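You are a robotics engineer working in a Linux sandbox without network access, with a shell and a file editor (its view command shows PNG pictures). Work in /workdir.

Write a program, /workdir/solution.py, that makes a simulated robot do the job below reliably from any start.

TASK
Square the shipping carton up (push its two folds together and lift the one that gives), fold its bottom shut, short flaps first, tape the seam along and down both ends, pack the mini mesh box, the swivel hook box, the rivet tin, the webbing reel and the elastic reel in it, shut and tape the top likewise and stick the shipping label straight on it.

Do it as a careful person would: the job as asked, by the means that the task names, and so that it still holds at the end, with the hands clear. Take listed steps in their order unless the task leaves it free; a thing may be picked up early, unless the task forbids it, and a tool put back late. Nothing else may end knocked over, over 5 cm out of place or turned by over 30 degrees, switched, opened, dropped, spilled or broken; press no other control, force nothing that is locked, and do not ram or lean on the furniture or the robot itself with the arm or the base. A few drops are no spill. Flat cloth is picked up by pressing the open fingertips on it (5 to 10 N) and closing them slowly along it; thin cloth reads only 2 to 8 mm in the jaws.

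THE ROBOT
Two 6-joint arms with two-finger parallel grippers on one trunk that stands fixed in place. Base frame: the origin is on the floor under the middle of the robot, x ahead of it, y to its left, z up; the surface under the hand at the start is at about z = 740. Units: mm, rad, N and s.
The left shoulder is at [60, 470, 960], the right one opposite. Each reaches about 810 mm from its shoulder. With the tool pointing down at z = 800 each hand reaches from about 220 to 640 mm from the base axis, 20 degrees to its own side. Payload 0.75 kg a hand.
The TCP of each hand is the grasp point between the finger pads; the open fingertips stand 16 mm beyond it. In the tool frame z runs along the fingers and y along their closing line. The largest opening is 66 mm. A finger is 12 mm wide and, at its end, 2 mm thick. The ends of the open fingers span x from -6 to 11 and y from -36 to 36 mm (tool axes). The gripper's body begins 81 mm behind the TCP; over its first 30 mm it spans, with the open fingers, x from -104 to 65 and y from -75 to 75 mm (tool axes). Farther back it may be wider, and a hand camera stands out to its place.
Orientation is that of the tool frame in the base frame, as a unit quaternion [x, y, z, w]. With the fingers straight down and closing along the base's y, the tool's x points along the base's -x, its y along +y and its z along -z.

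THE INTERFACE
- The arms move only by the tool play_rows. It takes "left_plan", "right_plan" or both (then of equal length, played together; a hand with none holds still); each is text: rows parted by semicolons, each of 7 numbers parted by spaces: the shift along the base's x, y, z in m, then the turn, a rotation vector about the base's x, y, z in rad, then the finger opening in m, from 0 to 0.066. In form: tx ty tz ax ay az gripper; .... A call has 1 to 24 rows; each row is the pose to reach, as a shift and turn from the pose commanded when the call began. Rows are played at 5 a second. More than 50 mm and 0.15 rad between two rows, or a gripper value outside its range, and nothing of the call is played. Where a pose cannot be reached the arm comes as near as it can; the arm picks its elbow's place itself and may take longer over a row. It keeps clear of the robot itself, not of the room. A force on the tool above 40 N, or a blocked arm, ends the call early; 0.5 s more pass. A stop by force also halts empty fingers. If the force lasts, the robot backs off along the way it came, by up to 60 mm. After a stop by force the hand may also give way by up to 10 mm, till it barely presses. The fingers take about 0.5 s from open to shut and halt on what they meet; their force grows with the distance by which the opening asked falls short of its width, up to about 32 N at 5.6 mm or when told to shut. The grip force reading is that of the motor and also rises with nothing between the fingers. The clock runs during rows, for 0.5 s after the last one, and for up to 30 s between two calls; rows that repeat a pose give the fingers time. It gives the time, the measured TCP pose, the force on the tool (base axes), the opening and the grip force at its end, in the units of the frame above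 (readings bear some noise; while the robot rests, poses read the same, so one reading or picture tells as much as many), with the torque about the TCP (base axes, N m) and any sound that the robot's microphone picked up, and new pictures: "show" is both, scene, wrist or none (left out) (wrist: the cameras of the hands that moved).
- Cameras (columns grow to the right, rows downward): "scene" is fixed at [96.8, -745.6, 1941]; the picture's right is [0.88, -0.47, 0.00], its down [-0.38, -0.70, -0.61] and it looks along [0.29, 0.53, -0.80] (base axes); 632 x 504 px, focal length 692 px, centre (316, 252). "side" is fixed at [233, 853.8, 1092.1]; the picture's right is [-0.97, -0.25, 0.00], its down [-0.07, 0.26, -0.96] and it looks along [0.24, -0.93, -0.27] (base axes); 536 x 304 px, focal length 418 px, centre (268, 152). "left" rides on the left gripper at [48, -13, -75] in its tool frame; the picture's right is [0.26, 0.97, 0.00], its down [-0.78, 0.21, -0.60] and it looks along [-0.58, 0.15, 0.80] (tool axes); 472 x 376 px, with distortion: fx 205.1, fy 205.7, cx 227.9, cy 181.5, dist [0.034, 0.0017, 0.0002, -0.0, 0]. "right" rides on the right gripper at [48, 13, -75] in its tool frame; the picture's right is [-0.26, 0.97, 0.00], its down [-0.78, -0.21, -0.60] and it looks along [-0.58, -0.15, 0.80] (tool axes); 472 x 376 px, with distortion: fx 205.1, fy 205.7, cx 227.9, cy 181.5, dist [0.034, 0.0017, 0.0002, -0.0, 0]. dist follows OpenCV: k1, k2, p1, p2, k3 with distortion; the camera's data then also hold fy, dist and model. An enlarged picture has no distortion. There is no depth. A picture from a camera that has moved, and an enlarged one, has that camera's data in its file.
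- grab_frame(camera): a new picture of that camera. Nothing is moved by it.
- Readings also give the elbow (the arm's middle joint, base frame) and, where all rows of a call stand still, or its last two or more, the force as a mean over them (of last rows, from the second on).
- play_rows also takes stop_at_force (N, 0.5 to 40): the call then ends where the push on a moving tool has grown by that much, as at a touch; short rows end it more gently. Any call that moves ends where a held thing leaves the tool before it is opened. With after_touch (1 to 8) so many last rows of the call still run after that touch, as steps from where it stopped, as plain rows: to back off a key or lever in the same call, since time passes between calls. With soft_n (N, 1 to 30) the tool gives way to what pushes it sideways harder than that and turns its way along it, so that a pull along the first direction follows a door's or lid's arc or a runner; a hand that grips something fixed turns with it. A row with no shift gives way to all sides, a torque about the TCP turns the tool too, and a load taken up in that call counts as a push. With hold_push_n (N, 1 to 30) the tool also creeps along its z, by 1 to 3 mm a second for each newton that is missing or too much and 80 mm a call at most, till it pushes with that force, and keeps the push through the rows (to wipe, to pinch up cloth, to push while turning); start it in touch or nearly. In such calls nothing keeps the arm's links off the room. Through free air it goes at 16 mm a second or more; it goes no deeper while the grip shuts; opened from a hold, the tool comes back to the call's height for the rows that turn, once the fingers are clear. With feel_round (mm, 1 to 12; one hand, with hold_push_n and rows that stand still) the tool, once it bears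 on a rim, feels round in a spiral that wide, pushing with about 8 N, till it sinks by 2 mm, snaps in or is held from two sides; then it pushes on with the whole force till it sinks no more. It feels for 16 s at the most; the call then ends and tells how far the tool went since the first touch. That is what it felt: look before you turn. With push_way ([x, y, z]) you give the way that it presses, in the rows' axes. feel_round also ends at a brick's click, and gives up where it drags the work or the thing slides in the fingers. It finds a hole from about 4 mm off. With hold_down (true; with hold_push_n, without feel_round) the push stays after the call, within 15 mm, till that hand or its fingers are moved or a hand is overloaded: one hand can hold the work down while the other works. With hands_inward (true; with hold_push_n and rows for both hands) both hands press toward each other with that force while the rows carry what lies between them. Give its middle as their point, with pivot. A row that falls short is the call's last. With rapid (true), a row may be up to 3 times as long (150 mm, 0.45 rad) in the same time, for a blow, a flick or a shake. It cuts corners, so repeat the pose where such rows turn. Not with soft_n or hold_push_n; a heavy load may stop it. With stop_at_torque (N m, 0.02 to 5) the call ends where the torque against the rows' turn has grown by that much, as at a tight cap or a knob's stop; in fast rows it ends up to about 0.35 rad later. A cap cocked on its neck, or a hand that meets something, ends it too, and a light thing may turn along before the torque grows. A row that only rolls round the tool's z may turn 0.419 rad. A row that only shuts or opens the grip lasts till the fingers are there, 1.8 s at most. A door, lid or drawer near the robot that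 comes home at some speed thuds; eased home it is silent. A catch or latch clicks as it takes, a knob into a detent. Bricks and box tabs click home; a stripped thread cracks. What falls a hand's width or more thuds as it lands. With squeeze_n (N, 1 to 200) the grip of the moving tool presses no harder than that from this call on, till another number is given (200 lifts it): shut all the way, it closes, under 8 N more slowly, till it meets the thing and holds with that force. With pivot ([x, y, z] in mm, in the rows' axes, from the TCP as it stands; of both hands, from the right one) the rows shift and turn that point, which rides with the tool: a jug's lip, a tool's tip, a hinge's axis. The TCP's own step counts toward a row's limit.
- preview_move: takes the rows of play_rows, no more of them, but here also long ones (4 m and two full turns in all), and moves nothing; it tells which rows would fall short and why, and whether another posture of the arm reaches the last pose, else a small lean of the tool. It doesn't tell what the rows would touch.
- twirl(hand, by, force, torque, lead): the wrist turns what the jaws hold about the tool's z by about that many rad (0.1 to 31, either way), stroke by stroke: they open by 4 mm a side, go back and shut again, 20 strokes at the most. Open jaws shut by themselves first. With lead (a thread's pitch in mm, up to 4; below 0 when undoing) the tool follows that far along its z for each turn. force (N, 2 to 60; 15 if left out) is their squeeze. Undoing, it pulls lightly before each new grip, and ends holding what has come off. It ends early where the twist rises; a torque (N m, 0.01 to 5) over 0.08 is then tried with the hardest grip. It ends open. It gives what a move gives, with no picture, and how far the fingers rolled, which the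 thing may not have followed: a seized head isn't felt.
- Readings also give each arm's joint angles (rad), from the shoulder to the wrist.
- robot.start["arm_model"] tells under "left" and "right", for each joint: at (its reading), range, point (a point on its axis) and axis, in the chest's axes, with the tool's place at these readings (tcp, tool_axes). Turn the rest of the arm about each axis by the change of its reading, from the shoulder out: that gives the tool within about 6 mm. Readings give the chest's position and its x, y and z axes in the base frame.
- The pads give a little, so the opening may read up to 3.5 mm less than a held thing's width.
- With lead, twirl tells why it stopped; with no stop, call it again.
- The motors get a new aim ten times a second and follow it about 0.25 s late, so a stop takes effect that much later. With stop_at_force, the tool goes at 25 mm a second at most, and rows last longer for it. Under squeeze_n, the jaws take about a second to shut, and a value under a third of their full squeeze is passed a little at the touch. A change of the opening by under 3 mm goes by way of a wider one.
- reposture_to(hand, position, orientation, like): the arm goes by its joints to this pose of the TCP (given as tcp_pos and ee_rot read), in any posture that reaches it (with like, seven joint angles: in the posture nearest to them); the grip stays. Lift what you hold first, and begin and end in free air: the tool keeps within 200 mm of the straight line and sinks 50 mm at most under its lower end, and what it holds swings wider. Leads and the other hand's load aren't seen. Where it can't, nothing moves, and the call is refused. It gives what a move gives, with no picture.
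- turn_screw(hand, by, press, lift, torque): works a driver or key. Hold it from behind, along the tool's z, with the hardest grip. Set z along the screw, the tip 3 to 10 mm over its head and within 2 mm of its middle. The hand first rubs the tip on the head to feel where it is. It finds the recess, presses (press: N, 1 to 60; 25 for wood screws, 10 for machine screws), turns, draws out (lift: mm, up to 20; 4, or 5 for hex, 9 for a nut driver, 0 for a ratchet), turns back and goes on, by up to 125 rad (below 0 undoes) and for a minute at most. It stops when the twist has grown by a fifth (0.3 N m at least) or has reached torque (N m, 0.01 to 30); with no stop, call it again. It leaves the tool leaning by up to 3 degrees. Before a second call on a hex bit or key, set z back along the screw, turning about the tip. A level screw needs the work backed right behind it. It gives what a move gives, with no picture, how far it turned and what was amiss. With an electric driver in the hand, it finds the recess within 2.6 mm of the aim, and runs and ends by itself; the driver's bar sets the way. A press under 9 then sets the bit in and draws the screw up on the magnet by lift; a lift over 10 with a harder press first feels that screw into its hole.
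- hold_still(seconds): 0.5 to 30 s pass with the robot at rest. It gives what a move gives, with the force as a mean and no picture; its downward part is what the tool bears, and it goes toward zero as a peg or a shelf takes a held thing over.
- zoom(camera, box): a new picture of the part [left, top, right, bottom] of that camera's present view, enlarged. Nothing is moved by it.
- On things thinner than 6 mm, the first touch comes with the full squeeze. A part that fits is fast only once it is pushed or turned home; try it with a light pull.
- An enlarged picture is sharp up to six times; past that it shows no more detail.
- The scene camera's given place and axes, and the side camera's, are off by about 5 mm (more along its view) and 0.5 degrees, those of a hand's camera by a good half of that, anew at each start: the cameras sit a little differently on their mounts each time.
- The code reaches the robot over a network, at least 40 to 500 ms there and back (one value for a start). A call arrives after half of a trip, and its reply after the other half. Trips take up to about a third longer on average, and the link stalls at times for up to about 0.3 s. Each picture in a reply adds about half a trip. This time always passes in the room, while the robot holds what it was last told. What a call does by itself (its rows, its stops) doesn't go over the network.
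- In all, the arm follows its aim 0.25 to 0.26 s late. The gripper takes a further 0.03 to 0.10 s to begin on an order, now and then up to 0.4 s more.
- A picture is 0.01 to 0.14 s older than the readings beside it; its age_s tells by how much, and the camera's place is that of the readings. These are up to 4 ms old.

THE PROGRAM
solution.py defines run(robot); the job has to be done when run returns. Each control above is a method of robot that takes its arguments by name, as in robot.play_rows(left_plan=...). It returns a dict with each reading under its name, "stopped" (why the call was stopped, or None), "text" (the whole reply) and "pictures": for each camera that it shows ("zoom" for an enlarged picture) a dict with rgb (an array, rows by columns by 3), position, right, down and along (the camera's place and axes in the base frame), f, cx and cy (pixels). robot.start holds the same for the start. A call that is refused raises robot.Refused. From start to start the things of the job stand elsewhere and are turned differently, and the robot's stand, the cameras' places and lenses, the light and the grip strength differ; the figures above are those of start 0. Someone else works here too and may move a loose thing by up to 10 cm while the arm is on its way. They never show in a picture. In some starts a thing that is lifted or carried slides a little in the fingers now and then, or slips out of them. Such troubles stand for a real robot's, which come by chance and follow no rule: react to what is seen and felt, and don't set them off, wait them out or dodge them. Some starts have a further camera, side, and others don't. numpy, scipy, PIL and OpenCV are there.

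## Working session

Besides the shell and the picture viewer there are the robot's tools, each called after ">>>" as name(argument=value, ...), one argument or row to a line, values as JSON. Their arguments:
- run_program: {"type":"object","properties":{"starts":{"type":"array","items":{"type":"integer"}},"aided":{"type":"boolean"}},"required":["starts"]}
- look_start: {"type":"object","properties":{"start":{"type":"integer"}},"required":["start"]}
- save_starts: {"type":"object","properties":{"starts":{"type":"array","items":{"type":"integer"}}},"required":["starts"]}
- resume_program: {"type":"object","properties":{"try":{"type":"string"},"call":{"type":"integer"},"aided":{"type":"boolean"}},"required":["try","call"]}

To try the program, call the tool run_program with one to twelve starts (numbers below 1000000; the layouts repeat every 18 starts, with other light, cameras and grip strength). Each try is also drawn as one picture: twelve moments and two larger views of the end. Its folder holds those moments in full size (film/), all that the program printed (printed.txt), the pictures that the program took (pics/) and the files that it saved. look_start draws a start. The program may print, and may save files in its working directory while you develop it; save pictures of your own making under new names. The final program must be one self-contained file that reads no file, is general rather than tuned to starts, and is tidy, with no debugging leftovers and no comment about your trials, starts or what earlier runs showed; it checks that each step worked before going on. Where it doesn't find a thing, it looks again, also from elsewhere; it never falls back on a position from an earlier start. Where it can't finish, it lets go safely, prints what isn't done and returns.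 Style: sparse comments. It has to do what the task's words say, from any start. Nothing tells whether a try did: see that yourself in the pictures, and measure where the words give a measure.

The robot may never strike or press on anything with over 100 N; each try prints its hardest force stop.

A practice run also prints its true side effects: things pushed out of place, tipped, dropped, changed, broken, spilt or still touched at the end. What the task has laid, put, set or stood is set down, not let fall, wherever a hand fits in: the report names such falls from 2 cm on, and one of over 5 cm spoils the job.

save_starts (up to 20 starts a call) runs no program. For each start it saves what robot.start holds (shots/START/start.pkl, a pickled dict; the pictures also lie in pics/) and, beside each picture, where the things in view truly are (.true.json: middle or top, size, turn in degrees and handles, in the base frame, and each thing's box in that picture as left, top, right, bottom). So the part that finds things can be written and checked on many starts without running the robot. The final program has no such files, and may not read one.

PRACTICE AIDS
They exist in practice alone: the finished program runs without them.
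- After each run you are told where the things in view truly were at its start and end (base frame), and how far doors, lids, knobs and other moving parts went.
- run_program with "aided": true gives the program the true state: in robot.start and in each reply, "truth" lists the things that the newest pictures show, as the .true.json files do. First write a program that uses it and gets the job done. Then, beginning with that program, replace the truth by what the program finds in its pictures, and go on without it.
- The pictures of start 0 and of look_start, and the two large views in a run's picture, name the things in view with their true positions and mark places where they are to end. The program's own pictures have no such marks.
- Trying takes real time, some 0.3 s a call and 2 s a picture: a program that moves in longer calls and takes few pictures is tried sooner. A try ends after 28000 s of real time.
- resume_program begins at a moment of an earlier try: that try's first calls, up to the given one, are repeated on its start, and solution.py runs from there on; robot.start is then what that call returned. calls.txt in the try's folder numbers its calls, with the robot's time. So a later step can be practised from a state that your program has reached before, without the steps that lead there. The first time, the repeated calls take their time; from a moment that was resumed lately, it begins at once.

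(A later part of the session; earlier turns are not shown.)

```bash
cd /workdir; cat src/f_carton.py
```

```text
# ---------------------------------------------------------------- the job

BENCH = flat(370, 0, rad(-35), 924)
# width, height, depth of the grip, tilt of the hand, and the place in the carton: along, across, floor
PACKING = {'swivel hook box': (48, 26, 18, 8, -26, -10, 748), 'rivet tin': (52, 24, 17, 8, 26, -10, 748),
           'mini mesh box': (52, 36, 22, 4, 0, 0, 744), 'webbing reel': (56, 30, 20, 8, 0, -31, 780),
           'elastic reel': (52, 42, 20, 0, 0, 31, 780)}
FLAPS = ('left', 'near', 'right', 'far')


def together(rows):
    """Turns a list of moves into one move along all of them."""
    return {key: [row[key] for row in rows] for key in rows[0]}


def corner(h, tilt, u, z):
    """The hand leaning outward, with the inner corner of its fingertips at u, z."""
    R = frame(lean(tilt, 90 - 90 * SIDE[h]), SIDE[h] * Y)
    return tips([u, 0, z] + 5 * R[:, 0], R)


def poke(K, h, x, z, y):
    """The shut hand at its short flap, x inward of the crease, leaning clear of the long flaps."""
    return K @ tips([-SIDE[h] * (122 - x), y, z], Rx(rad(20)) @ frame(lean(8, 90 - 90 * SIDE[h]), -X))


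def on_walls(M, turn, gap, steep):
    """The hands on the long walls at M; the left one turns the carton about the right one's fingertips."""
    along = lean(48, -60) if steep else lean(np.interp(turn, [0, 90, 180], [60, 70, 125]), -90)
    R = Ry(-rad(turn)) @ frame(along, np.cross(Y, along) if steep else -X)
    tilt, azimuth = (38, 112) if steep else (55, 125)
    return dict(left=M @ touch((89 + gap) * Y, Y, R[:, 2], R[:, 1]),
                right=M @ touch(-(89 + gap) * Y, -Y, lean(tilt, azimuth), Rz(rad(azimuth)) @ Y))


def on_flap(K, h, angle, r, u, opening=0):
    """The hand outside its long flap, r from the crease; open fingers straddle the flap."""
    normal = Rx(SIDE[h] * rad(angle)) @ Y * SIDE[h]
    p = [u, SIDE[h] * (87 - r * np.sin(rad(angle))) - opening / 2, 4 + r * np.cos(rad(angle))] + 2 * normal
    return K @ (touch(p, normal, lean(33, 0), Y) if h == 'left' else touch(p, normal, lean(42, 127), X))


def beside(K, z):
    """The left hand on the far flap, out of the tape gun's lane."""
    return K @ touch([10, 58, z], Z, lean(38, -80), Rz(rad(-80)) @ Y)


def handle(angle, x=-198):
    """The hand on the gun's handle, leaning toward the roller."""
    return pose([x, 33.5, 2], frame(lean(angle, 0), -Y))


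def tipped(G, pitch, roll, lift=0):
    """The gun that lay at G, tipped up over the end of its roller."""
    R = G[:3, :3] @ Ry(rad(pitch)) @ Rx(rad(roll))
    return pose(apply(G, -29 * Z) + Z * (12 * np.sqrt(1 - R[2, 2] ** 2) + lift) + 29 * R[:, 2], R)


def gun_at(K, u, z, slant):
    """The gun on the seam's lane with its roller at u, z."""
    return K @ pose([u, 0, z], Ry(np.pi / 2 - rad(slant)) @ Rx(np.pi / 2))


def airway(G, K, side):
    """The gun's way from its roller's end to the far end of the carton, turning one way round or the other."""
    end = gun_at(K, 230, BENCH[2, 3] - K[2, 3], 10)
    way = [tipped(G, 52, 10 * side), tipped(G, 62, 30 * side, 5), shift(tipped(G, 68, 60 * side, 70), -50 * X)]
    if side < 0:
        way += [pose(blend(shift(way[2], [-40, 0, 40]), end, t)[:3, 3], Rz(turn) @ end[:3, :3]) for t, turn in ((.3, -1.8), (.7, -.9))]
    return way + [end]


def within_reach(p, azimuth, tilt):
    """The left hand over p, tilted toward its camera's azimuth, and rolled as far as the arm's reach needs."""
    R = Rz(azimuth) @ frame(lean(tilt, 180), -Y)
    way = np.sign((shoulder('left') - p) @ R[:, 1])
    options = [tips(p, R @ Rx(way * rad(roll))) for roll in range(0, 40, 2)]
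    return min(options, key=lambda T: max(stretch('left', T), 560))


def pinch(L, depth, skew):
    """The hand on the free end of the label at L."""
    return L @ tips([depth - 57, 0, 0], frame(lean(50, 0), -lean(140, 0)) @ Ry(rad(skew)))


class Job(Finder):
    def steps(self):
        return [('finding the things', self.survey), ('making room', self.make_room), ('squaring the carton', self.square),
                ('standing it on end', self.stand), ('folding the short bottom flaps', self.fold_short),
                ('folding the long bottom flaps', self.crack_long), ('taping the bottom', self.seal),
                ('turning the carton over', self.turn_over), ('spreading the long top flaps', self.spread_long),
                ('packing', self.pack), ('folding the short top flaps', self.fold_short),
                ('folding the long top flaps', self.gather_long), ('taping the top', self.seal),
                ('labelling', self.label), ('putting the tray back', self.return_tray)]

    def survey(self):
        for h in SIDE:
            self.sight_fingers(h, self.robot.start['pictures'][h])
        self.obstacles['unseen'] = pose([500, 0, 0]), [400, 900, 835]
        self.swing('right', self.viewpoint('right', np.array([480, -350, 770]), 10, 70, 440))
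        self.discover('kit', 'left', flat(530, 350, 0), 230, 180,
                      [('left', how) for how in ((-75, 50, 300, 40), (60, 50, 300, 0), (-10, 80, 280, -60))])
        self.discover('gun', 'right', flat(550, -420, 0, 769), 200, 60,
                      [('right', how) for how in ((75, 55, 300, -40), (-55, 55, 300, 0), (10, 85, 280, 60))])
        self.discover('label', 'right', flat(660, -370, 0, 815), 160, 60, [('right', (10, 50, 260, 0))])
        self.discover('flat carton', 'left', flat(410, 40, rad(-95)), 170, 40,
                      [('left', (-80, 55, 380, 0)), ('right', (80, 55, 380, 0)), ('right', (50, 65, 400, -50))])
        for camera in self.fixed:
            self.locate('flat carton', [self.view(camera)], 20, 3)
        del self.obstacles['unseen']
        self.home = {name: self.place(name) for name in ('kit', 'gun')}

    def make_room(self):
        """Draws the tray within reach and out of the way, and the flat carton between the hands."""
        fold = max(apply(self.place('gun'), [-107, 58, 0])[1] + 122, -215)
        corners, items = lattice([-110, -135, 0], [110, 135, 0], 300), np.array([[*p, 0] for p in KIT.values()])

        def fits(T, spare):
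            return (apply(T, corners)[:, 1].min() > fold + 440 + spare
                    and norm((apply(T, items) - shoulder('left'))[:, :2], axis=1).max() < 570 - 2 * spare)

        for _ in range(4):
            if fits(self.place('kit'), 0):
                break
            goals = [shift(self.place('kit'), d) for d in sorted(lattice([-300, 0, 0], [0, 250, 0], 10), key=norm)]
            self.slide('kit', next(T for T in goals if fits(T, 20)))
        self.drag_carton(flat(385, fold + 290, -np.pi / 2))

    def rim_grip(self, T, goal):
        """The grip on the tray's rim from which it follows best."""
        way = unit(goal[:3, 3] - T[:3, 3]) @ T[:3, :3]
        grips = [(normal * reach + np.cross(Z, normal) * t, normal) for axis, reach, half in ((X, 108, 105), (Y, 133, 80))
                 for normal in (axis, -axis) for t in np.linspace(-half, half, 9)]
        others = [box for name, box in self.obstacles.items() if 'carton' in name]
        for p, normal in sorted(grips, key=lambda g: abs(np.cross(g[0], way)[2]) + 70 * (g[0] @ way < 0)):
            if any(clearance(apply(M, [p + Z * 3]), box) < 18 for M in (T, goal) for box in others):
                continue
            options = [tips(p + Z * 3, frame(-Z - .36 * normal, s * normal)) for s in (1, -1)]
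            G = max(options, key=lambda G: comfort('left', [up(T @ G, 70), T @ G, goal @ G]))
            path = [up(T @ G, 70), T @ G, goal @ G]
            if comfort('left', path) > .12 and max(stretch('left', M) for M in path) < 570 and all(
                    clearance(apply(M, PALM), box) > 10 for M in path for name, box in self.obstacles.items()):
                return G
        raise Failed('the tray cannot be gripped')

    def slide(self, name, goal):
        def paths(T):
            G = self.rim_grip(T, goal)
            return dict(left=[up(T @ G, 70), T @ G, goal @ G])

        above, start, end = self.approach(name, paths)['left']
        self.go('left', above, 18)
        z = self.feel(dict(left=start))['left'] + 2
        self.go('left', up(start, z), step=6, press=SIDE)
        self.go('left', grip=0, hold=5, squeeze_n=14, press=SIDE)
        self.go('left', up(end, z), step=10, turn=.03, press=SIDE)
        self.go('left', self.tcp('left'), press=SIDE)
        self.go('left', grip=16, hold=2, squeeze_n=200, press=SIDE)
        self.go('left', back(self.tcp('left'), 70))
        self.expect(name, goal, LOOSE)
        self.seek(name, 'left', span=200, turn=45)

    def drag_carton(self, goal):
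        def paths(C):
            stops = [up(C, 110)] + [blend(C, goal, t) for t in (0, .33, .67, 1)] + [up(goal, 110)]
            return {h: easiest(h, [[M @ touch([u, 0, 12], Z, lean(tilt, 90 - 60 * SIDE[h]), SIDE[h] * Y) for M in stops]
                                   for tilt in (10, 20, 0, 30)]) for h, u in (('left', -60), ('right', 230))}

        for _ in range(3):
            if np.all(np.array(apart(self.place('flat carton'), goal)) < [12, .06]):
                return
            ways, down = self.approach('flat carton', paths), dict(fl=-4 * Z, fr=-4 * Z, hold_push_n=4, push_way=[0, 0, -1])
            self.move(**{h: up(way[1], 5) for h, way in ways.items()}, gl=0, gr=0, step=25)
            self.move(hold=6, **down)
            self.move(**{h: [up(T, (self.tcp(h) - way[1])[2, 3]) for T in way[2:5]] for h, way in ways.items()}, step=10, **down)
            self.move(**{h: up(self.tcp(h), 110) for h in SIDE}, fl=0, fr=0)
            self.move(gl=66, gr=66, hold=1)
            self.expect('flat carton', goal, LOOSE)
            if not self.find('flat carton', [self.view(h) for h in SIDE]):
                self.seek('flat carton', 'right')

    def square(self):
        for height in (6.3, 4.5, 8, 6.3, 3, 9.5):
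            if self.open_up(height):
                break
        else:
            raise Failed('the carton does not open')
        self.seek('tube', 'right', [(20, 40, 400, 0), *LOOKS], span=50, turn=15)

    def open_up(self, height):
        """Pushes the folds together, the right fingertips this far off the table, and lifts the right fold over the left."""
        def resting(h, tilt, u, z=0):
            return corner(h, tilt, u, 10 * np.sin(rad(tilt)) + z)

        ways = self.approach('flat carton', lambda C: {h: [up(C @ resting(h, tilt, u), 90), C @ resting(h, tilt, u)]
                                                       for h, tilt, u in (('left', 20, -130), ('right', 18, 300))})
        C = self.place('flat carton')
        end, u = flat(380, -55, -np.pi / 2), C[:3, 0]
        self.move(**{h: up(way[1], 50) for h, way in ways.items()}, gl=0, gr=0)
        table = self.feel({h: way[1] for h, way in ways.items()})

        def stop(C, tilt, z=0):
            return up(C @ resting('left', tilt, -130, z), table['left'])

        def pusher(u, z=0):
            return up(C @ resting('right', 18, u, height + z), table['right'])

        def ridge(C, angle, tilt):
            return up(C @ corner('right', tilt, 110 + 170 * np.cos(rad(angle)), 4 + 168 * np.sin(rad(angle))), table['right'])

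        def pinched(C, angle, tilt, z=0):
            across = C[:3, :3] @ unit([240 + 170 * np.cos(rad(angle)), 0, 168 * np.sin(rad(angle))])
            return dict(left=stop(C, tilt, z), right=ridge(C, angle, 18 + .2 * angle),
                        fl=8.5 * across if z else 8.5 * C[:3, 0] - 4 * Z, fr=-8.5 * across)

        self.move(left=stop(C, 20), right=pusher(300), fl=-4 * Z, step=6)
        self.settle(right=pusher(300), tol=.8)
        self.move(right=pusher(274), step=6, press=SIDE)
        self.move(right=pusher(280), fl=16 * u - 6 * Z, fr=-16 * u)
        self.move(right=pusher(276, 35), fl=11 * u - 6 * Z, fr=-11 * u, step=6)
        self.move(**together([pinched(C, 30, 24), pinched(C, 45, 28)]), step=12)
        span = apply(self.tcp('right'), TIP) - apply(self.tcp('left'), TIP)
        if not 345 < norm(span) < 403:
            self.move(right=[pusher(285, 40), pusher(290)], fl=4 * u - 4 * Z, fr=-4 * u, step=12)
            self.move(left=stop(C, 20, 3), right=pusher(305), fl=0, fr=0, step=10, press=SIDE)
            self.move(**{h: way[0] for h, way in ways.items()})
            return False
        self.move(**together([pinched(blend(C, end, t), 45, 28, 3) for t in (0, .33, .67, 1)] + [pinched(end, 45, 30)]), step=15)
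        self.move(**together([pinched(end, 60, 38), pinched(end, 75, 45), pinched(end, 88, 48)]), step=12)

        def bearing(slant, force):
            return end[:3, :3] @ lean(slant, 180) * force

        self.move(left=stop(end, 48, 3), right=ridge(end, 92, 30), fl=0, fr=bearing(25, 13), press=SIDE)
        self.move(left=[shift(stop(end, 48, 20), 40 * Y), shift(stop(end, 20, 150), 170 * Y)])
        self.move(right=[ridge(end, angle, 20) for angle in (105, 125, 146)], fr=[bearing(20, 10), bearing(10, 7), bearing(0, 6)],
                  step=12)
        self.wait(10)
        self.move(right=[ridge(end, angle, 20) for angle in (130, 115, 100)] + [end @ corner('right', 20, 130, 210)],
                  fr=[bearing(10, 4), bearing(15, 3), bearing(15, 1), 0 * Z], step=15)
        self.move(right=end @ corner('right', 20, 190, 250))
        del self.obstacles['flat carton']
        self.expect('tube', shift(end, 10 * Y), LOOSE + [8], [np.pi / 2])
        self.mind('tube')
        return True

    def wait(self, seconds):
        self.last = self.robot.hold_still(seconds=seconds)

    def stand(self):
        """Takes the carton by its end walls, turns its bottom up and sets it on the bench."""
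        C, angle = self.place('tube'), self.belief['tube'][6]
        first = C @ pose([104 / np.tan(angle), 0, 108])
        upright, last = C @ pose([0, 21, 150]), BENCH @ pose([0, 21, -46])

        def holding(M, turn, gap=0):
            out = (122 + min(gap, 16)) * X
            poses = dict(left=M @ pose(R=Rx(rad(90 - turn))) @ touch(-out, -X, lean(75 - turn / 6, 0), Y),
                         right=M @ touch(out, X, lean(60, 180 - 35 * (heading(M) - heading(C))), Y))
            return {h: back(T, max(gap - 16, 0)) for h, T in poses.items()}

        path = []
        for turn in range(0, 91, 15):
            M = blend(first, upright, turn / 90)
            M[2, 3] = TABLE + 136 * np.sin(rad(turn)) + 108 * np.cos(rad(turn)) + 15
            path.append(holding(M, turn))
        path += [holding(blend(upright, up(last, 12), t), 90) for t in (.25, .5, .75, 1)]
        for h in SIDE:
            self.swing(h, holding(up(first, 90), 0, 45)[h], [holding(first, 0, 22)[h]] + [row[h] for row in path])
        self.move(**holding(first, 0, 22), gl=66, gr=0)
        self.settle(**holding(first, 0, 22))
        self.move(**holding(first, 0, 4), step=10)
        self.clasp([holding(first, 0)], hold=6)
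        self.clasp(path, step=20)
        self.clasp([holding(up(last, -6), 90)], step=5)
        self.move(**holding(up(last, -2), 90, 16), fl=0, fr=0, step=8)
        self.move(**holding(up(last, 50), 90, 70))
        del self.obstacles['tube']
        self.expect('carton', BENCH, LOOSE + [8] * 6, np.zeros(6))
        self.mind('carton')
        self.see_carton()

    def clasp(self, rows, force=5, **options):
        """Moves both hands while they press toward each other."""
        inward = [force * unit(apply(row['right'], TIP) - apply(row['left'], TIP)) for row in rows]
        self.move(**together(rows), fl=inward, fr=[-f for f in inward], hold_push_n=force, hands_inward=True, **options)

    def see_carton(self, hands=SIDE, **flaps):
        """Finds the carton's pose and gives it with the flaps' angles (degrees); flaps: the angles to expect."""
        for flap, angle in flaps.items():
            self.belief.x[self.belief.at['carton'][7 + FLAPS.index(flap)]] = rad(angle)
        self.mind('carton')
        views = [self.look(h, self.place('carton')[:3, 3], -60 * SIDE[h], 55, 340, 0) for h in hands]
        if not self.find('carton', views, 40, 12):
            self.seek('carton', 'right', span=110, turn=30)
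        return self.place('carton'), dict(zip(FLAPS, deg(self.belief['carton'][7:])))

    def fold_short(self):
        """Bends both short flaps far in, so that they stay level when let go."""
        flaps = self.centre_carton()[1]
        for _ in range(4):
            for h in ('right', 'left'):
                if flaps[h] < 15:
                    self.crack_short(self.place('carton'), h)
            K = self.place('carton')
            ways = {h: [poke(K, h, *p) for p in ((-20, 70, 8), (25, 62, 10), (46, 30, 22), (42, 0, 32), (31, -49, 32))] for h in SIDE}
            for h, way in ways.items():
                self.swing(h, way[0], way[1:], 0)
            self.settle(**{h: way[0] for h, way in ways.items()})
            self.move(**ways, step=10, press=SIDE)
            self.wait(10)
            self.move(**{h: [poke(K, h, 42, z, 32) for z in (0, 30)] for h in SIDE}, step=6)
            self.move(**{h: [poke(K, h, 30, 55, 24), poke(K, h, -35, 65, 8)] for h in SIDE}, step=30)
            self.see_carton(left=84, right=84)
            flaps = self.centre_carton()[1]
            if min(flaps['left'], flaps['right']) > 79:
                return
        raise Failed('the short flaps do not stay down')

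    def crack_short(self, K, h):
        """Breaks a short flap's crease while the other hand backs the opposite wall."""
        other, u = OTHER[h], SIDE[h] * K[:3, 0]

        def backing(gap, z=-16):
            return poke(K, other, -10 - gap, z, 10) if h == 'left' else K @ touch([-124 - gap, 0, z], -X, lean(33, 0), Y)

        fold = [poke(K, h, x, z, 8) for x, z in ((-40, 65), (-25, 60), (-6, 60), (20, 55), (44, 42), (56, 16))]
        self.swing(other, backing(30, 50), [backing(0)], 60 * (h == 'right'))
        self.swing(h, fold[0], fold[1:], 0)
        self.move(**{h: fold[1], other: backing(20)})
        self.settle(**{h: fold[1], other: backing(20)})
        self.move(**{h: fold[2], other: backing(0)}, step=10, press=SIDE)
        self.move(**{h: fold[3:5], 'f' + h[0]: [5 * u, 6 * u], 'f' + other[0]: -4 * u}, step=8, press=SIDE)
        self.move(**{h: fold[5]}, fl=0, fr=0, step=10, press=SIDE)
        self.move(**{h: fold[4::-2], other: [backing(20), backing(30, 50)]}, step=20)

    def crack_long(self):
        """Breaks the creases of the long flaps in turn, each against the other hand."""
        K = self.place('carton')
        v = K[:3, 1]

        def near(*angles, r=70):
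            return [on_flap(K, 'right', angle, r, -20) for angle in angles]

        def far(*angles, r=64):
            return [on_flap(K, 'left', angle, r, -20, 54) for angle in angles]

        def off(poses, gap):
            return shift(poses[0], gap * v)

        self.swing('right', off(near(0, r=110), -18), near(0, 55), 0)
        self.swing('left', off(far(0, r=126), 14), far(0, r=36) + far(50), 54)
        self.move(left=off(far(0, r=36), 14), right=off(near(0), -18))
        self.settle(left=off(far(0, r=36), 14), right=off(near(0), -18))
        self.move(left=far(0, r=36), right=near(0), step=8, press=SIDE)
        self.move(right=near(20), fl=-8 * v, step=8, press=SIDE)
        self.move(right=near(40, 55), fl=-3 * v, step=8, press=SIDE)
        self.move(right=near(40, 15) + [off(near(0, r=60), -15), off(near(0, r=-12), -15)] + near(0, r=-12), fl=0, step=15,
                  press=SIDE)
        self.move(left=[off(far(0, r=36), 8), off(far(0), 8)] + far(0), step=12, press=SIDE)
        self.move(left=far(20), fl=-7 * v, step=8, press=SIDE)
        self.move(left=far(40, 50), fl=-4 * v, step=8, press=SIDE)
        self.move(left=far(40, 10), fl=0, step=15, press=SIDE)
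        self.move(left=far(10, r=125), right=[off(near(0, r=-12), -15), off(near(0, r=70), -30)])
        self.check_long(20)

    def gather_long(self):
        """Pushes both spread flaps in at once, so that the carton stays in its place."""
        K, flaps = self.place('carton'), deg(self.belief['carton'][[8, 10]])
        arcs = {h: [on_flap(K, h, a, 64, 30) for a in np.linspace(angle, 65, 6)] for h, angle in zip(('right', 'left'), flaps)}
        aside = {h: shift(arc[0], 28 * SIDE[h] * K[:3, 1]) for h, arc in arcs.items()}
        for h in SIDE:
            self.swing(h, up(aside[h], 90), [aside[h]] + arcs[h], 0)
        self.move(**aside)
        self.settle(**aside)
        self.move(**arcs, step=10, press=SIDE)
        self.wait(3)
        self.move(**{h: arc[4:1:-1] + [up(arc[2], 60)] for h, arc in arcs.items()}, step=15)
        self.check_long(15)

    def check_long(self, expected):
        if min(self.see_carton(near=expected, far=expected)[1][flap] for flap in ('near', 'far')) < 3:
            raise Failed('a long flap has not folded')

    def shut_long(self):
        """Folds the long flaps down and leaves the left hand on both."""
        K, flaps = self.centre_carton()
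        near, far = min(flaps['near'], 70), min(flaps['far'], 70)
        right = [on_flap(K, 'right', a, 62, 30) for a in np.linspace(near - 15, 90, 6)]
        left = [on_flap(K, 'left', a, 63, -20, 54) for a in np.linspace(far - 12, 90, 6)]
        backing = [on_flap(K, 'left', 0, r, -20, 66) for r in (115, 14)] if far < 40 else [up(left[0], 60)] * 2
        ready = dict(left=shift(backing[1], 7 * K[:3, 1]), right=right[0])
        self.swing('left', backing[0], backing + left + [beside(K, 35), beside(K, 5)], 66)
        self.swing('right', back(right[0], 60), right, 0)
        self.move(left=shift(backing[0], 7 * K[:3, 1]))
        self.move(**ready, step=25)
        self.settle(**ready)
        self.move(left=backing[1], press=SIDE)
        self.move(right=right[1:], step=10, press=SIDE)
        self.move(fr=-5 * Z)
        self.move(left=[ready['left'], shift(left[0], 5 * K[:3, 1])], gl=54, step=15)
        self.move(left=left[1:], step=10, press=SIDE)
        self.move(fl=-7 * Z)
        self.move(right=back(right[-1], 100), fr=0)
        K, flaps = self.see_carton(['right'], near=90, far=90)
        if min(flaps['near'], flaps['far']) < 78:
            raise Failed('the long flaps do not shut')
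        return K

    def carry_carton(self, stops):
        """Pinches the long walls and takes the carton to the bench through these stops (turn, height)."""
        K = self.place('carton')

        def holding(i, z=0, gap=0):
            M = blend(K, BENCH, np.clip((i - 1) / (len(stops) - 3), 0, 1))
            return on_walls(up(M, stops[i][1] + z - M[2, 3]), stops[i][0], gap, not stops[-1][0])

        last = len(stops) - 1
        path = [holding(i) for i in range(len(stops))]
        for h in SIDE:
            self.swing(h, holding(0, 50, 40)[h], [holding(0, 0, 20)[h]] + [row[h] for row in path], 66 * (h == 'left'))
        self.move(**holding(0, 0, 20))
        self.settle(**holding(0, 0, 20))
        self.move(**holding(0, 0, 3), step=10)
        self.clasp(path[:1], hold=6)
        self.clasp(path[1:last], step=25, turn=.14)
        self.clasp(path[last:], step=5)
        self.move(**holding(last, 4, 25), fl=0, fr=0, step=12)
        self.move(**holding(last, 100, 45))

    def centre_carton(self):
        """Puts the carton back on the bench where it has strayed; gives what see_carton gives."""
        K, flaps = self.place('carton'), deg(self.belief['carton'][7:])
        home, z = up(BENCH, K[2, 3] - BENCH[2, 3]), K[2, 3] - 55
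        if np.all(np.array(apart(K, home)) < [22, .13]) or min(flaps) < -15:
            return K, dict(zip(FLAPS, flaps))
        self.carry_carton([(0, z + lift) for lift in (0, 8, 8, 8, 8, -3)])
        self.expect('carton', home, LOOSE + [8] * 6, self.belief['carton'][6:])
        return self.see_carton()

    def turn_over(self):
        self.centre_carton()
        self.carry_carton([(0, 854), (0, 875), (15, 890), *((turn, 925) for turn in range(30, 151, 15)), (165, 875), (180, 850),
                           (180, 822), (180, 811)])
        self.expect('carton', up(BENCH, -83), LOOSE + [8] * 6, [0, 0, 0, 0, 0, np.pi / 2])
        self.see_carton()

    def spread_long(self):
        """Bends the long flaps outward to let the hand in."""
        K = self.centre_carton()[0]
        v = K[:3, 1]

        def inside(h, angle, r=70, gap=0):
            normal = Rx(-SIDE[h] * rad(angle)) @ Y * -SIDE[h]
            p = [0, SIDE[h] * (87 + r * np.sin(rad(angle))), 4 + r * np.cos(rad(angle))] + (2 + gap) * normal
            return K @ touch(p, normal, lean(20 * (h == 'left'), 0), SIDE[h] * Y)

        def bend(h):
            out, own, other = SIDE[h] * v, 'f' + h[0], 'f' + OTHER[h][0]
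            self.go(h, inside(h, 0, 70, 14), step=15)
            self.move(**{h: inside(h, 0), other: -3 * Z}, step=6, press=SIDE)
            self.move(**{h: [inside(h, 10), inside(h, 20)], own: 6 * out, other: -5 * out - 4 * Z}, step=6, press=SIDE)
            self.move(**{h: [inside(h, a) for a in (40, 60, 80)], own: [f * out - 2 * Z for f in (2, 1, 0)],
                         other: -2 * out - 4 * Z}, step=8, press=SIDE)
            self.wait(5)
            self.move(**{h: [inside(h, 60), inside(h, 45)]}, fl=0, fr=0, step=10, press=SIDE)

        self.swing('right', inside('right', 0, 120, -4), [inside('right', 0), inside('right', 80)])
        self.move(right=inside('right', 0, 100, -4), gr=60)
        self.settle(right=inside('right', 0, 100, -4))
        self.move(right=inside('right', 0, 15, -4), step=15)
        self.move(gr=0, hold=4, press=SIDE)
        self.swing('left', inside('left', 0, 110), [inside('left', 0), inside('left', 80)])
        self.move(left=inside('left', 0, 100, 14), gl=0)
        self.settle(left=inside('left', 0, 100, 14))
        bend('left')
        self.move(gr=60, hold=3)
        self.move(right=inside('right', 0, 105, -4))
        self.move(left=[inside('left', *p) for p in ((45, 70, 12), (0, 10, 12), (0, -12, 12), (0, -12, 2))], step=12, press=SIDE)
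        self.move(right=inside('right', 0, 105, 14), gr=0, hold=2)
        bend('right')
        self.move(left=[inside('left', 0, 0, 8), inside('left', 0, 120, -20)], right=up(self.goal['right'], 70))
        flaps = self.see_carton(near=-40, far=-40)[1]
        if max(flaps['near'], flaps['far']) > -25:
            raise Failed('a long flap stays in the way')
```

```bash
cd /workdir; cat dj.py; cat lg.sh rs.sh; cat build.py
```

```text
"""dev harness round Job: logs against truth, saves views, marks each step"""
import sys,time,copy
from dev import *
def trace(*a): print(*a,file=open('trace.txt','a'))
def caller():
    f=[x for x in traceback.extract_stack() if x.filename.endswith('lib.py') and x.name not in('go','move','clasp','settle','feel','swing','look','play','view','run','roll','see_gun')]
    return '%s:%d'%(f[-1].name,f[-1].lineno) if f else '?'
def true_of(s,name):
    T=s.T
    try:
        if name in('kit','tray'):
            if 'picking tray' in T: t=T['picking tray'];return flat(*t['centre'][:2],rad(t['yaw'])),[]
            t=T['mini mesh box'];return flat(*t['centre'][:2],rad(t['yaw']))@pose([0,-90,0]),[]
        if name=='gun': g=T['blue tape gun'];return pose([*g['centre'][:2],769],Rz(rad(g['yaw'])))@pose([141.5,-50.5,0]),[]
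        if name=='held gun': return gun_truth(T['blue tape gun'],(s.tcp('right')@inv(handle(38)))[:3,:3])@HANDLE,[]
        if name=='label': t=T[name];return pose(t['centre'],Rz(rad(t['yaw']+90))),[]
        if name in KIT: t=T[name];return flat(*t['centre'][:2],rad(t['yaw']),744),[]
        c=T['carton'];C=flat(*c['centre'][:2],rad(c['yaw']))
        if name=='flat carton': return C,[]
        a=s.wall
        if name=='tube': return C,[rad(a)]
        if name=='carton':
            yaw=wrap(rad(c['yaw']+35),np.pi)-rad(35);upright=c['centre'][2]<830;sh=rad(90-a)*(-1 if upright else 1)
            K=flat(*c['centre'][:2],yaw,841 if upright else 924)@pose([85*np.sin(sh),2+85*np.cos(sh),0])
            fl=[T.get(n+(' top flap' if upright else ' bottom flap'),{}).get('now',np.nan) for n in (('right','front','left','back') if upright else ('left','front','right','back'))]
            return K,[sh,*rad(fl),np.pi/2*upright]
    except KeyError: pass
    return None,[]
class DevJob(Mixin,Job):
    CHEAT=();SNAP=();GUNTRUTH=False
    def __init__(s,robot):
        s.wall=0;s.at=0;s.kept=[];s.cpu=time.process_time();s.t0=time.time();s.robot=robot;s.last=robot.start;robot.start['clock']>1 or super().__init__(robot);s.devinit();s.t0=time.time();s.cpu=time.process_time();s.kept=[]
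    def up(s,r):
        super().up(r)
        for n,t in s.now.items():
            if n in('left wall','right wall'): s.wall=t['now']
            if n=='back wall': s.wall=180-t['now']
    def view(s,camera,picture=None):
        if picture is None:
            r=s.robot.grab_frame(camera=camera);s.up(r);picture=r['pictures'][camera]
        v=super().view(camera,picture);v.picture=picture;v.last={k:x for k,x in s.last.items() if k not in('pictures','truth')};return v
    def keep(s,name,views,**k):
        s.kept.append(dict(name=name,views=[(v.camera,v.picture,v.last) for v in views],belief=copy.deepcopy(s.belief),base=dict(s.base),mount=s.mount,true=true_of(s,name),T=dict(s.T),at=caller(),**k))
    def report(s,name,ok,views,what='find'):
        T,e=true_of(s,name);P=s.place(name);v=s.belief[name][6:];o='%s %s %s %s '%(caller(),what,name,'+'.join(v.camera for v in views))+('%.2f'%s.share if ok else 'FAIL %.2f'%s.share);bad=not ok
        if T is not None:
            d=P[:3,3]-T[:3,3];a=deg(wrap(heading(P)-heading(T),np.pi if 'box' in name or name=='tray' else 2*np.pi))*(not name.endswith(('tin','reel')))
            o+=' at%s err%s %.1f'%(T[:2,3].round(),d.round(1),a);bad|=norm(d)>(7 if s.at else 18) or abs(a)>4
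            if name=='held gun':
                K=true_of(s,'carton')[0];G=T@inv(HANDLE);Gb=P@inv(HANDLE);H=HANDLE@inv(P)@s.tcp('right');o=o[:o.index(' at[')]+' roller%s err%s rot%s H%s a%.0f'%(apply(inv(K),G[:3,3]).round(),((Gb-G)[:3,3]@K[:3,:3]).round(),deg(rotvec(inv(G)@Gb)).round(),H[:3,3].round(),deg(np.arctan2(H[0,2],-H[2,2])));bad=not ok or norm((Gb-G)[:3,3])>7
                o+=' '+','.join(n for n in s.now if 'tape' in n and 'gun' not in n)
            if len(v): o+=' v%s true%s'%(deg(v).round(),deg(np.array(e)).round());bad|=np.nanmax(np.abs(deg(v-e)))>12
            if bad and name in s.CHEAT:
                s.expect(name,T,[0]*(6+len(v)),np.where(np.isnan(e),v,e));name=='held gun' or s.mind(name);o+=' CHEAT';ok=True
        log(('!! ' if bad else '   ')+o);return ok
    def fit(s,*a,**k):
        r=super().fit(*a,**k);s.share=np.median(list(r.values()));return r
    def find(s,name,views,*a,**k):
        s.keep(name,views,args=a,kw={n:x for n,x in k.items() if n!='bias'});return s.report(name,super().find(name,views,*a,**k),views)
    def locate(s,name,views,*a,**k):
        s.keep(name,views,args=a,kw=k,locate=1);r=super().locate(name,views,*a,**k);s.report(name,r,views,'locate');return r
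    def see_gun(s):
        if not s.GUNTRUTH: return super().see_gun()
        s.expect('held gun',s.tcp('right')@inv(s.gun)@HANDLE,[0]*6);vs=[s.view(c) for c in ('scene','left','right')]
        s.keep('held gun',vs,H=s.gun);T=true_of(s,'held gun')[0];H=HANDLE@inv(T)@s.tcp('right');K=true_of(s,'carton')[0]
        log('   %s gun roller'%caller(),apply(inv(K),(T@inv(HANDLE))[:3,3]).round(),'H',H[:3,3].round(),'a%.0f pry%.0f'%(deg(np.arctan2(H[0,2],-H[2,2])),deg(H[1,2])),[n for n in s.T if 'tape' in n and 'gun' not in n]);s.hold_gun(H)
    def move(s,*a,**k):
        ok=super().move(*a,**k);c=caller();o='%.1f %s '%(s.last['clock'],c)
        if any(x.name in('swing','look') for x in traceback.extract_stack()): return ok
        want={h:(k[h][-1] if isinstance(k.get(h),list) else k.get(h)) for h in SIDE}
        for h in SIDE:
            if want[h] is not None or k.get('g'+h[0]) is not None or k.get('f'+h[0]) is not None:
                T=s.tcp(h);W=s.goal[h] if want[h] is None else want[h];o+='%s p%s e%s r%.0f F%s g%.0f | '%(h[0],apply(T,TIP).round(),(T-W)[:3,3].round(),deg(apart(T,W)[1]),np.round(s.last[h+'_wrist_force']),s.width(h))
        if c.split(':')[0] in s.SNAP:
            s.up(s.robot.grab_frame(camera='scene'));o+=s.state()
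        trace(o.replace('.]',']').replace('. ',' '));return ok
    def state(s):
        o=''
        for n,t in sorted(s.now.items()):
            if 'flap' in n:
                if abs(t['now'])>1.5 and abs(t['now']-90)>.6: o+=''.join(w[0] for w in n.split()).upper()+'=%.0f '%t['now']
            elif n=='carton': o+='C%s y%.0f t%.0f W=%.0f '%(np.array(t['centre']).astype(int),t['yaw'],t['tilt'],s.wall)
            elif 'tape' in n and 'gun' not in n: o+='<%s> '%n
        return o
    def mark(s,tag):
        pickle.dump(s.kept,open('views_%s.pkl'%tag,'wb'));s.kept=[]
        s.wait(.5);s.qq={h:s.q(h) for h in SIDE}
        pickle.dump({k:v for k,v in s.__dict__.items() if k not in('robot','last')},open(f'mark_{tag}.pkl','wb'))
        log('MARK',tag,'t',s.last['clock'],'real %.0f cpu %.0f'%(time.time()-s.t0,time.process_time()-s.cpu),s.state())
def runner(upto=99,cls=DevJob,**options):
    def run(robot):
        for k,v in options.items(): setattr(cls,k,v)
        s=cls(robot);steps=s.steps()
        try:
            while s.at<min(upto,len(steps)):
                steps[s.at][1]();s.at+=1;s.mark(s.at)
        except Exception:
            log(' / '.join(l.strip().replace('File "/workdir/','') for l in traceback.format_exc().split('\n')[3:] if 'File' in l or l[:1]!=' ')[-700:]);pickle.dump(s.kept,open('views_x.pkl','wb'))
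    return run
#!/bin/bash
# lg.sh run [grep-pattern] [file]
cd /workdir; for d in runs/$1*; do echo "== $d"; grep -E "${2:-.}" $d/${3:-log}.txt | sed -E 's/\. / /g; s/\.\]/]/g; s/\[ +/[/g; s/ +/ /g' | cut -c1-${W:-400} | tail -${N:-80}; done
#!/bin/bash
# rs.sh rundir tag : copies the mark and prints the call number
cd /workdir; d=runs/$1; cp $d/mark_$2.pkl resume.pkl; t=$(grep "MARK $2 " $d/log.txt | awk '{print $4}'); grep " $t s hold_still" $d/calls.txt
import glob,sys
src=''.join(open(f).read() for f in sorted(glob.glob('/workdir/src/*.py')))
open('/workdir/lib.py','w').write(src)
if len(sys.argv)>1: open('/workdir/solution.py','w').write(src)
```

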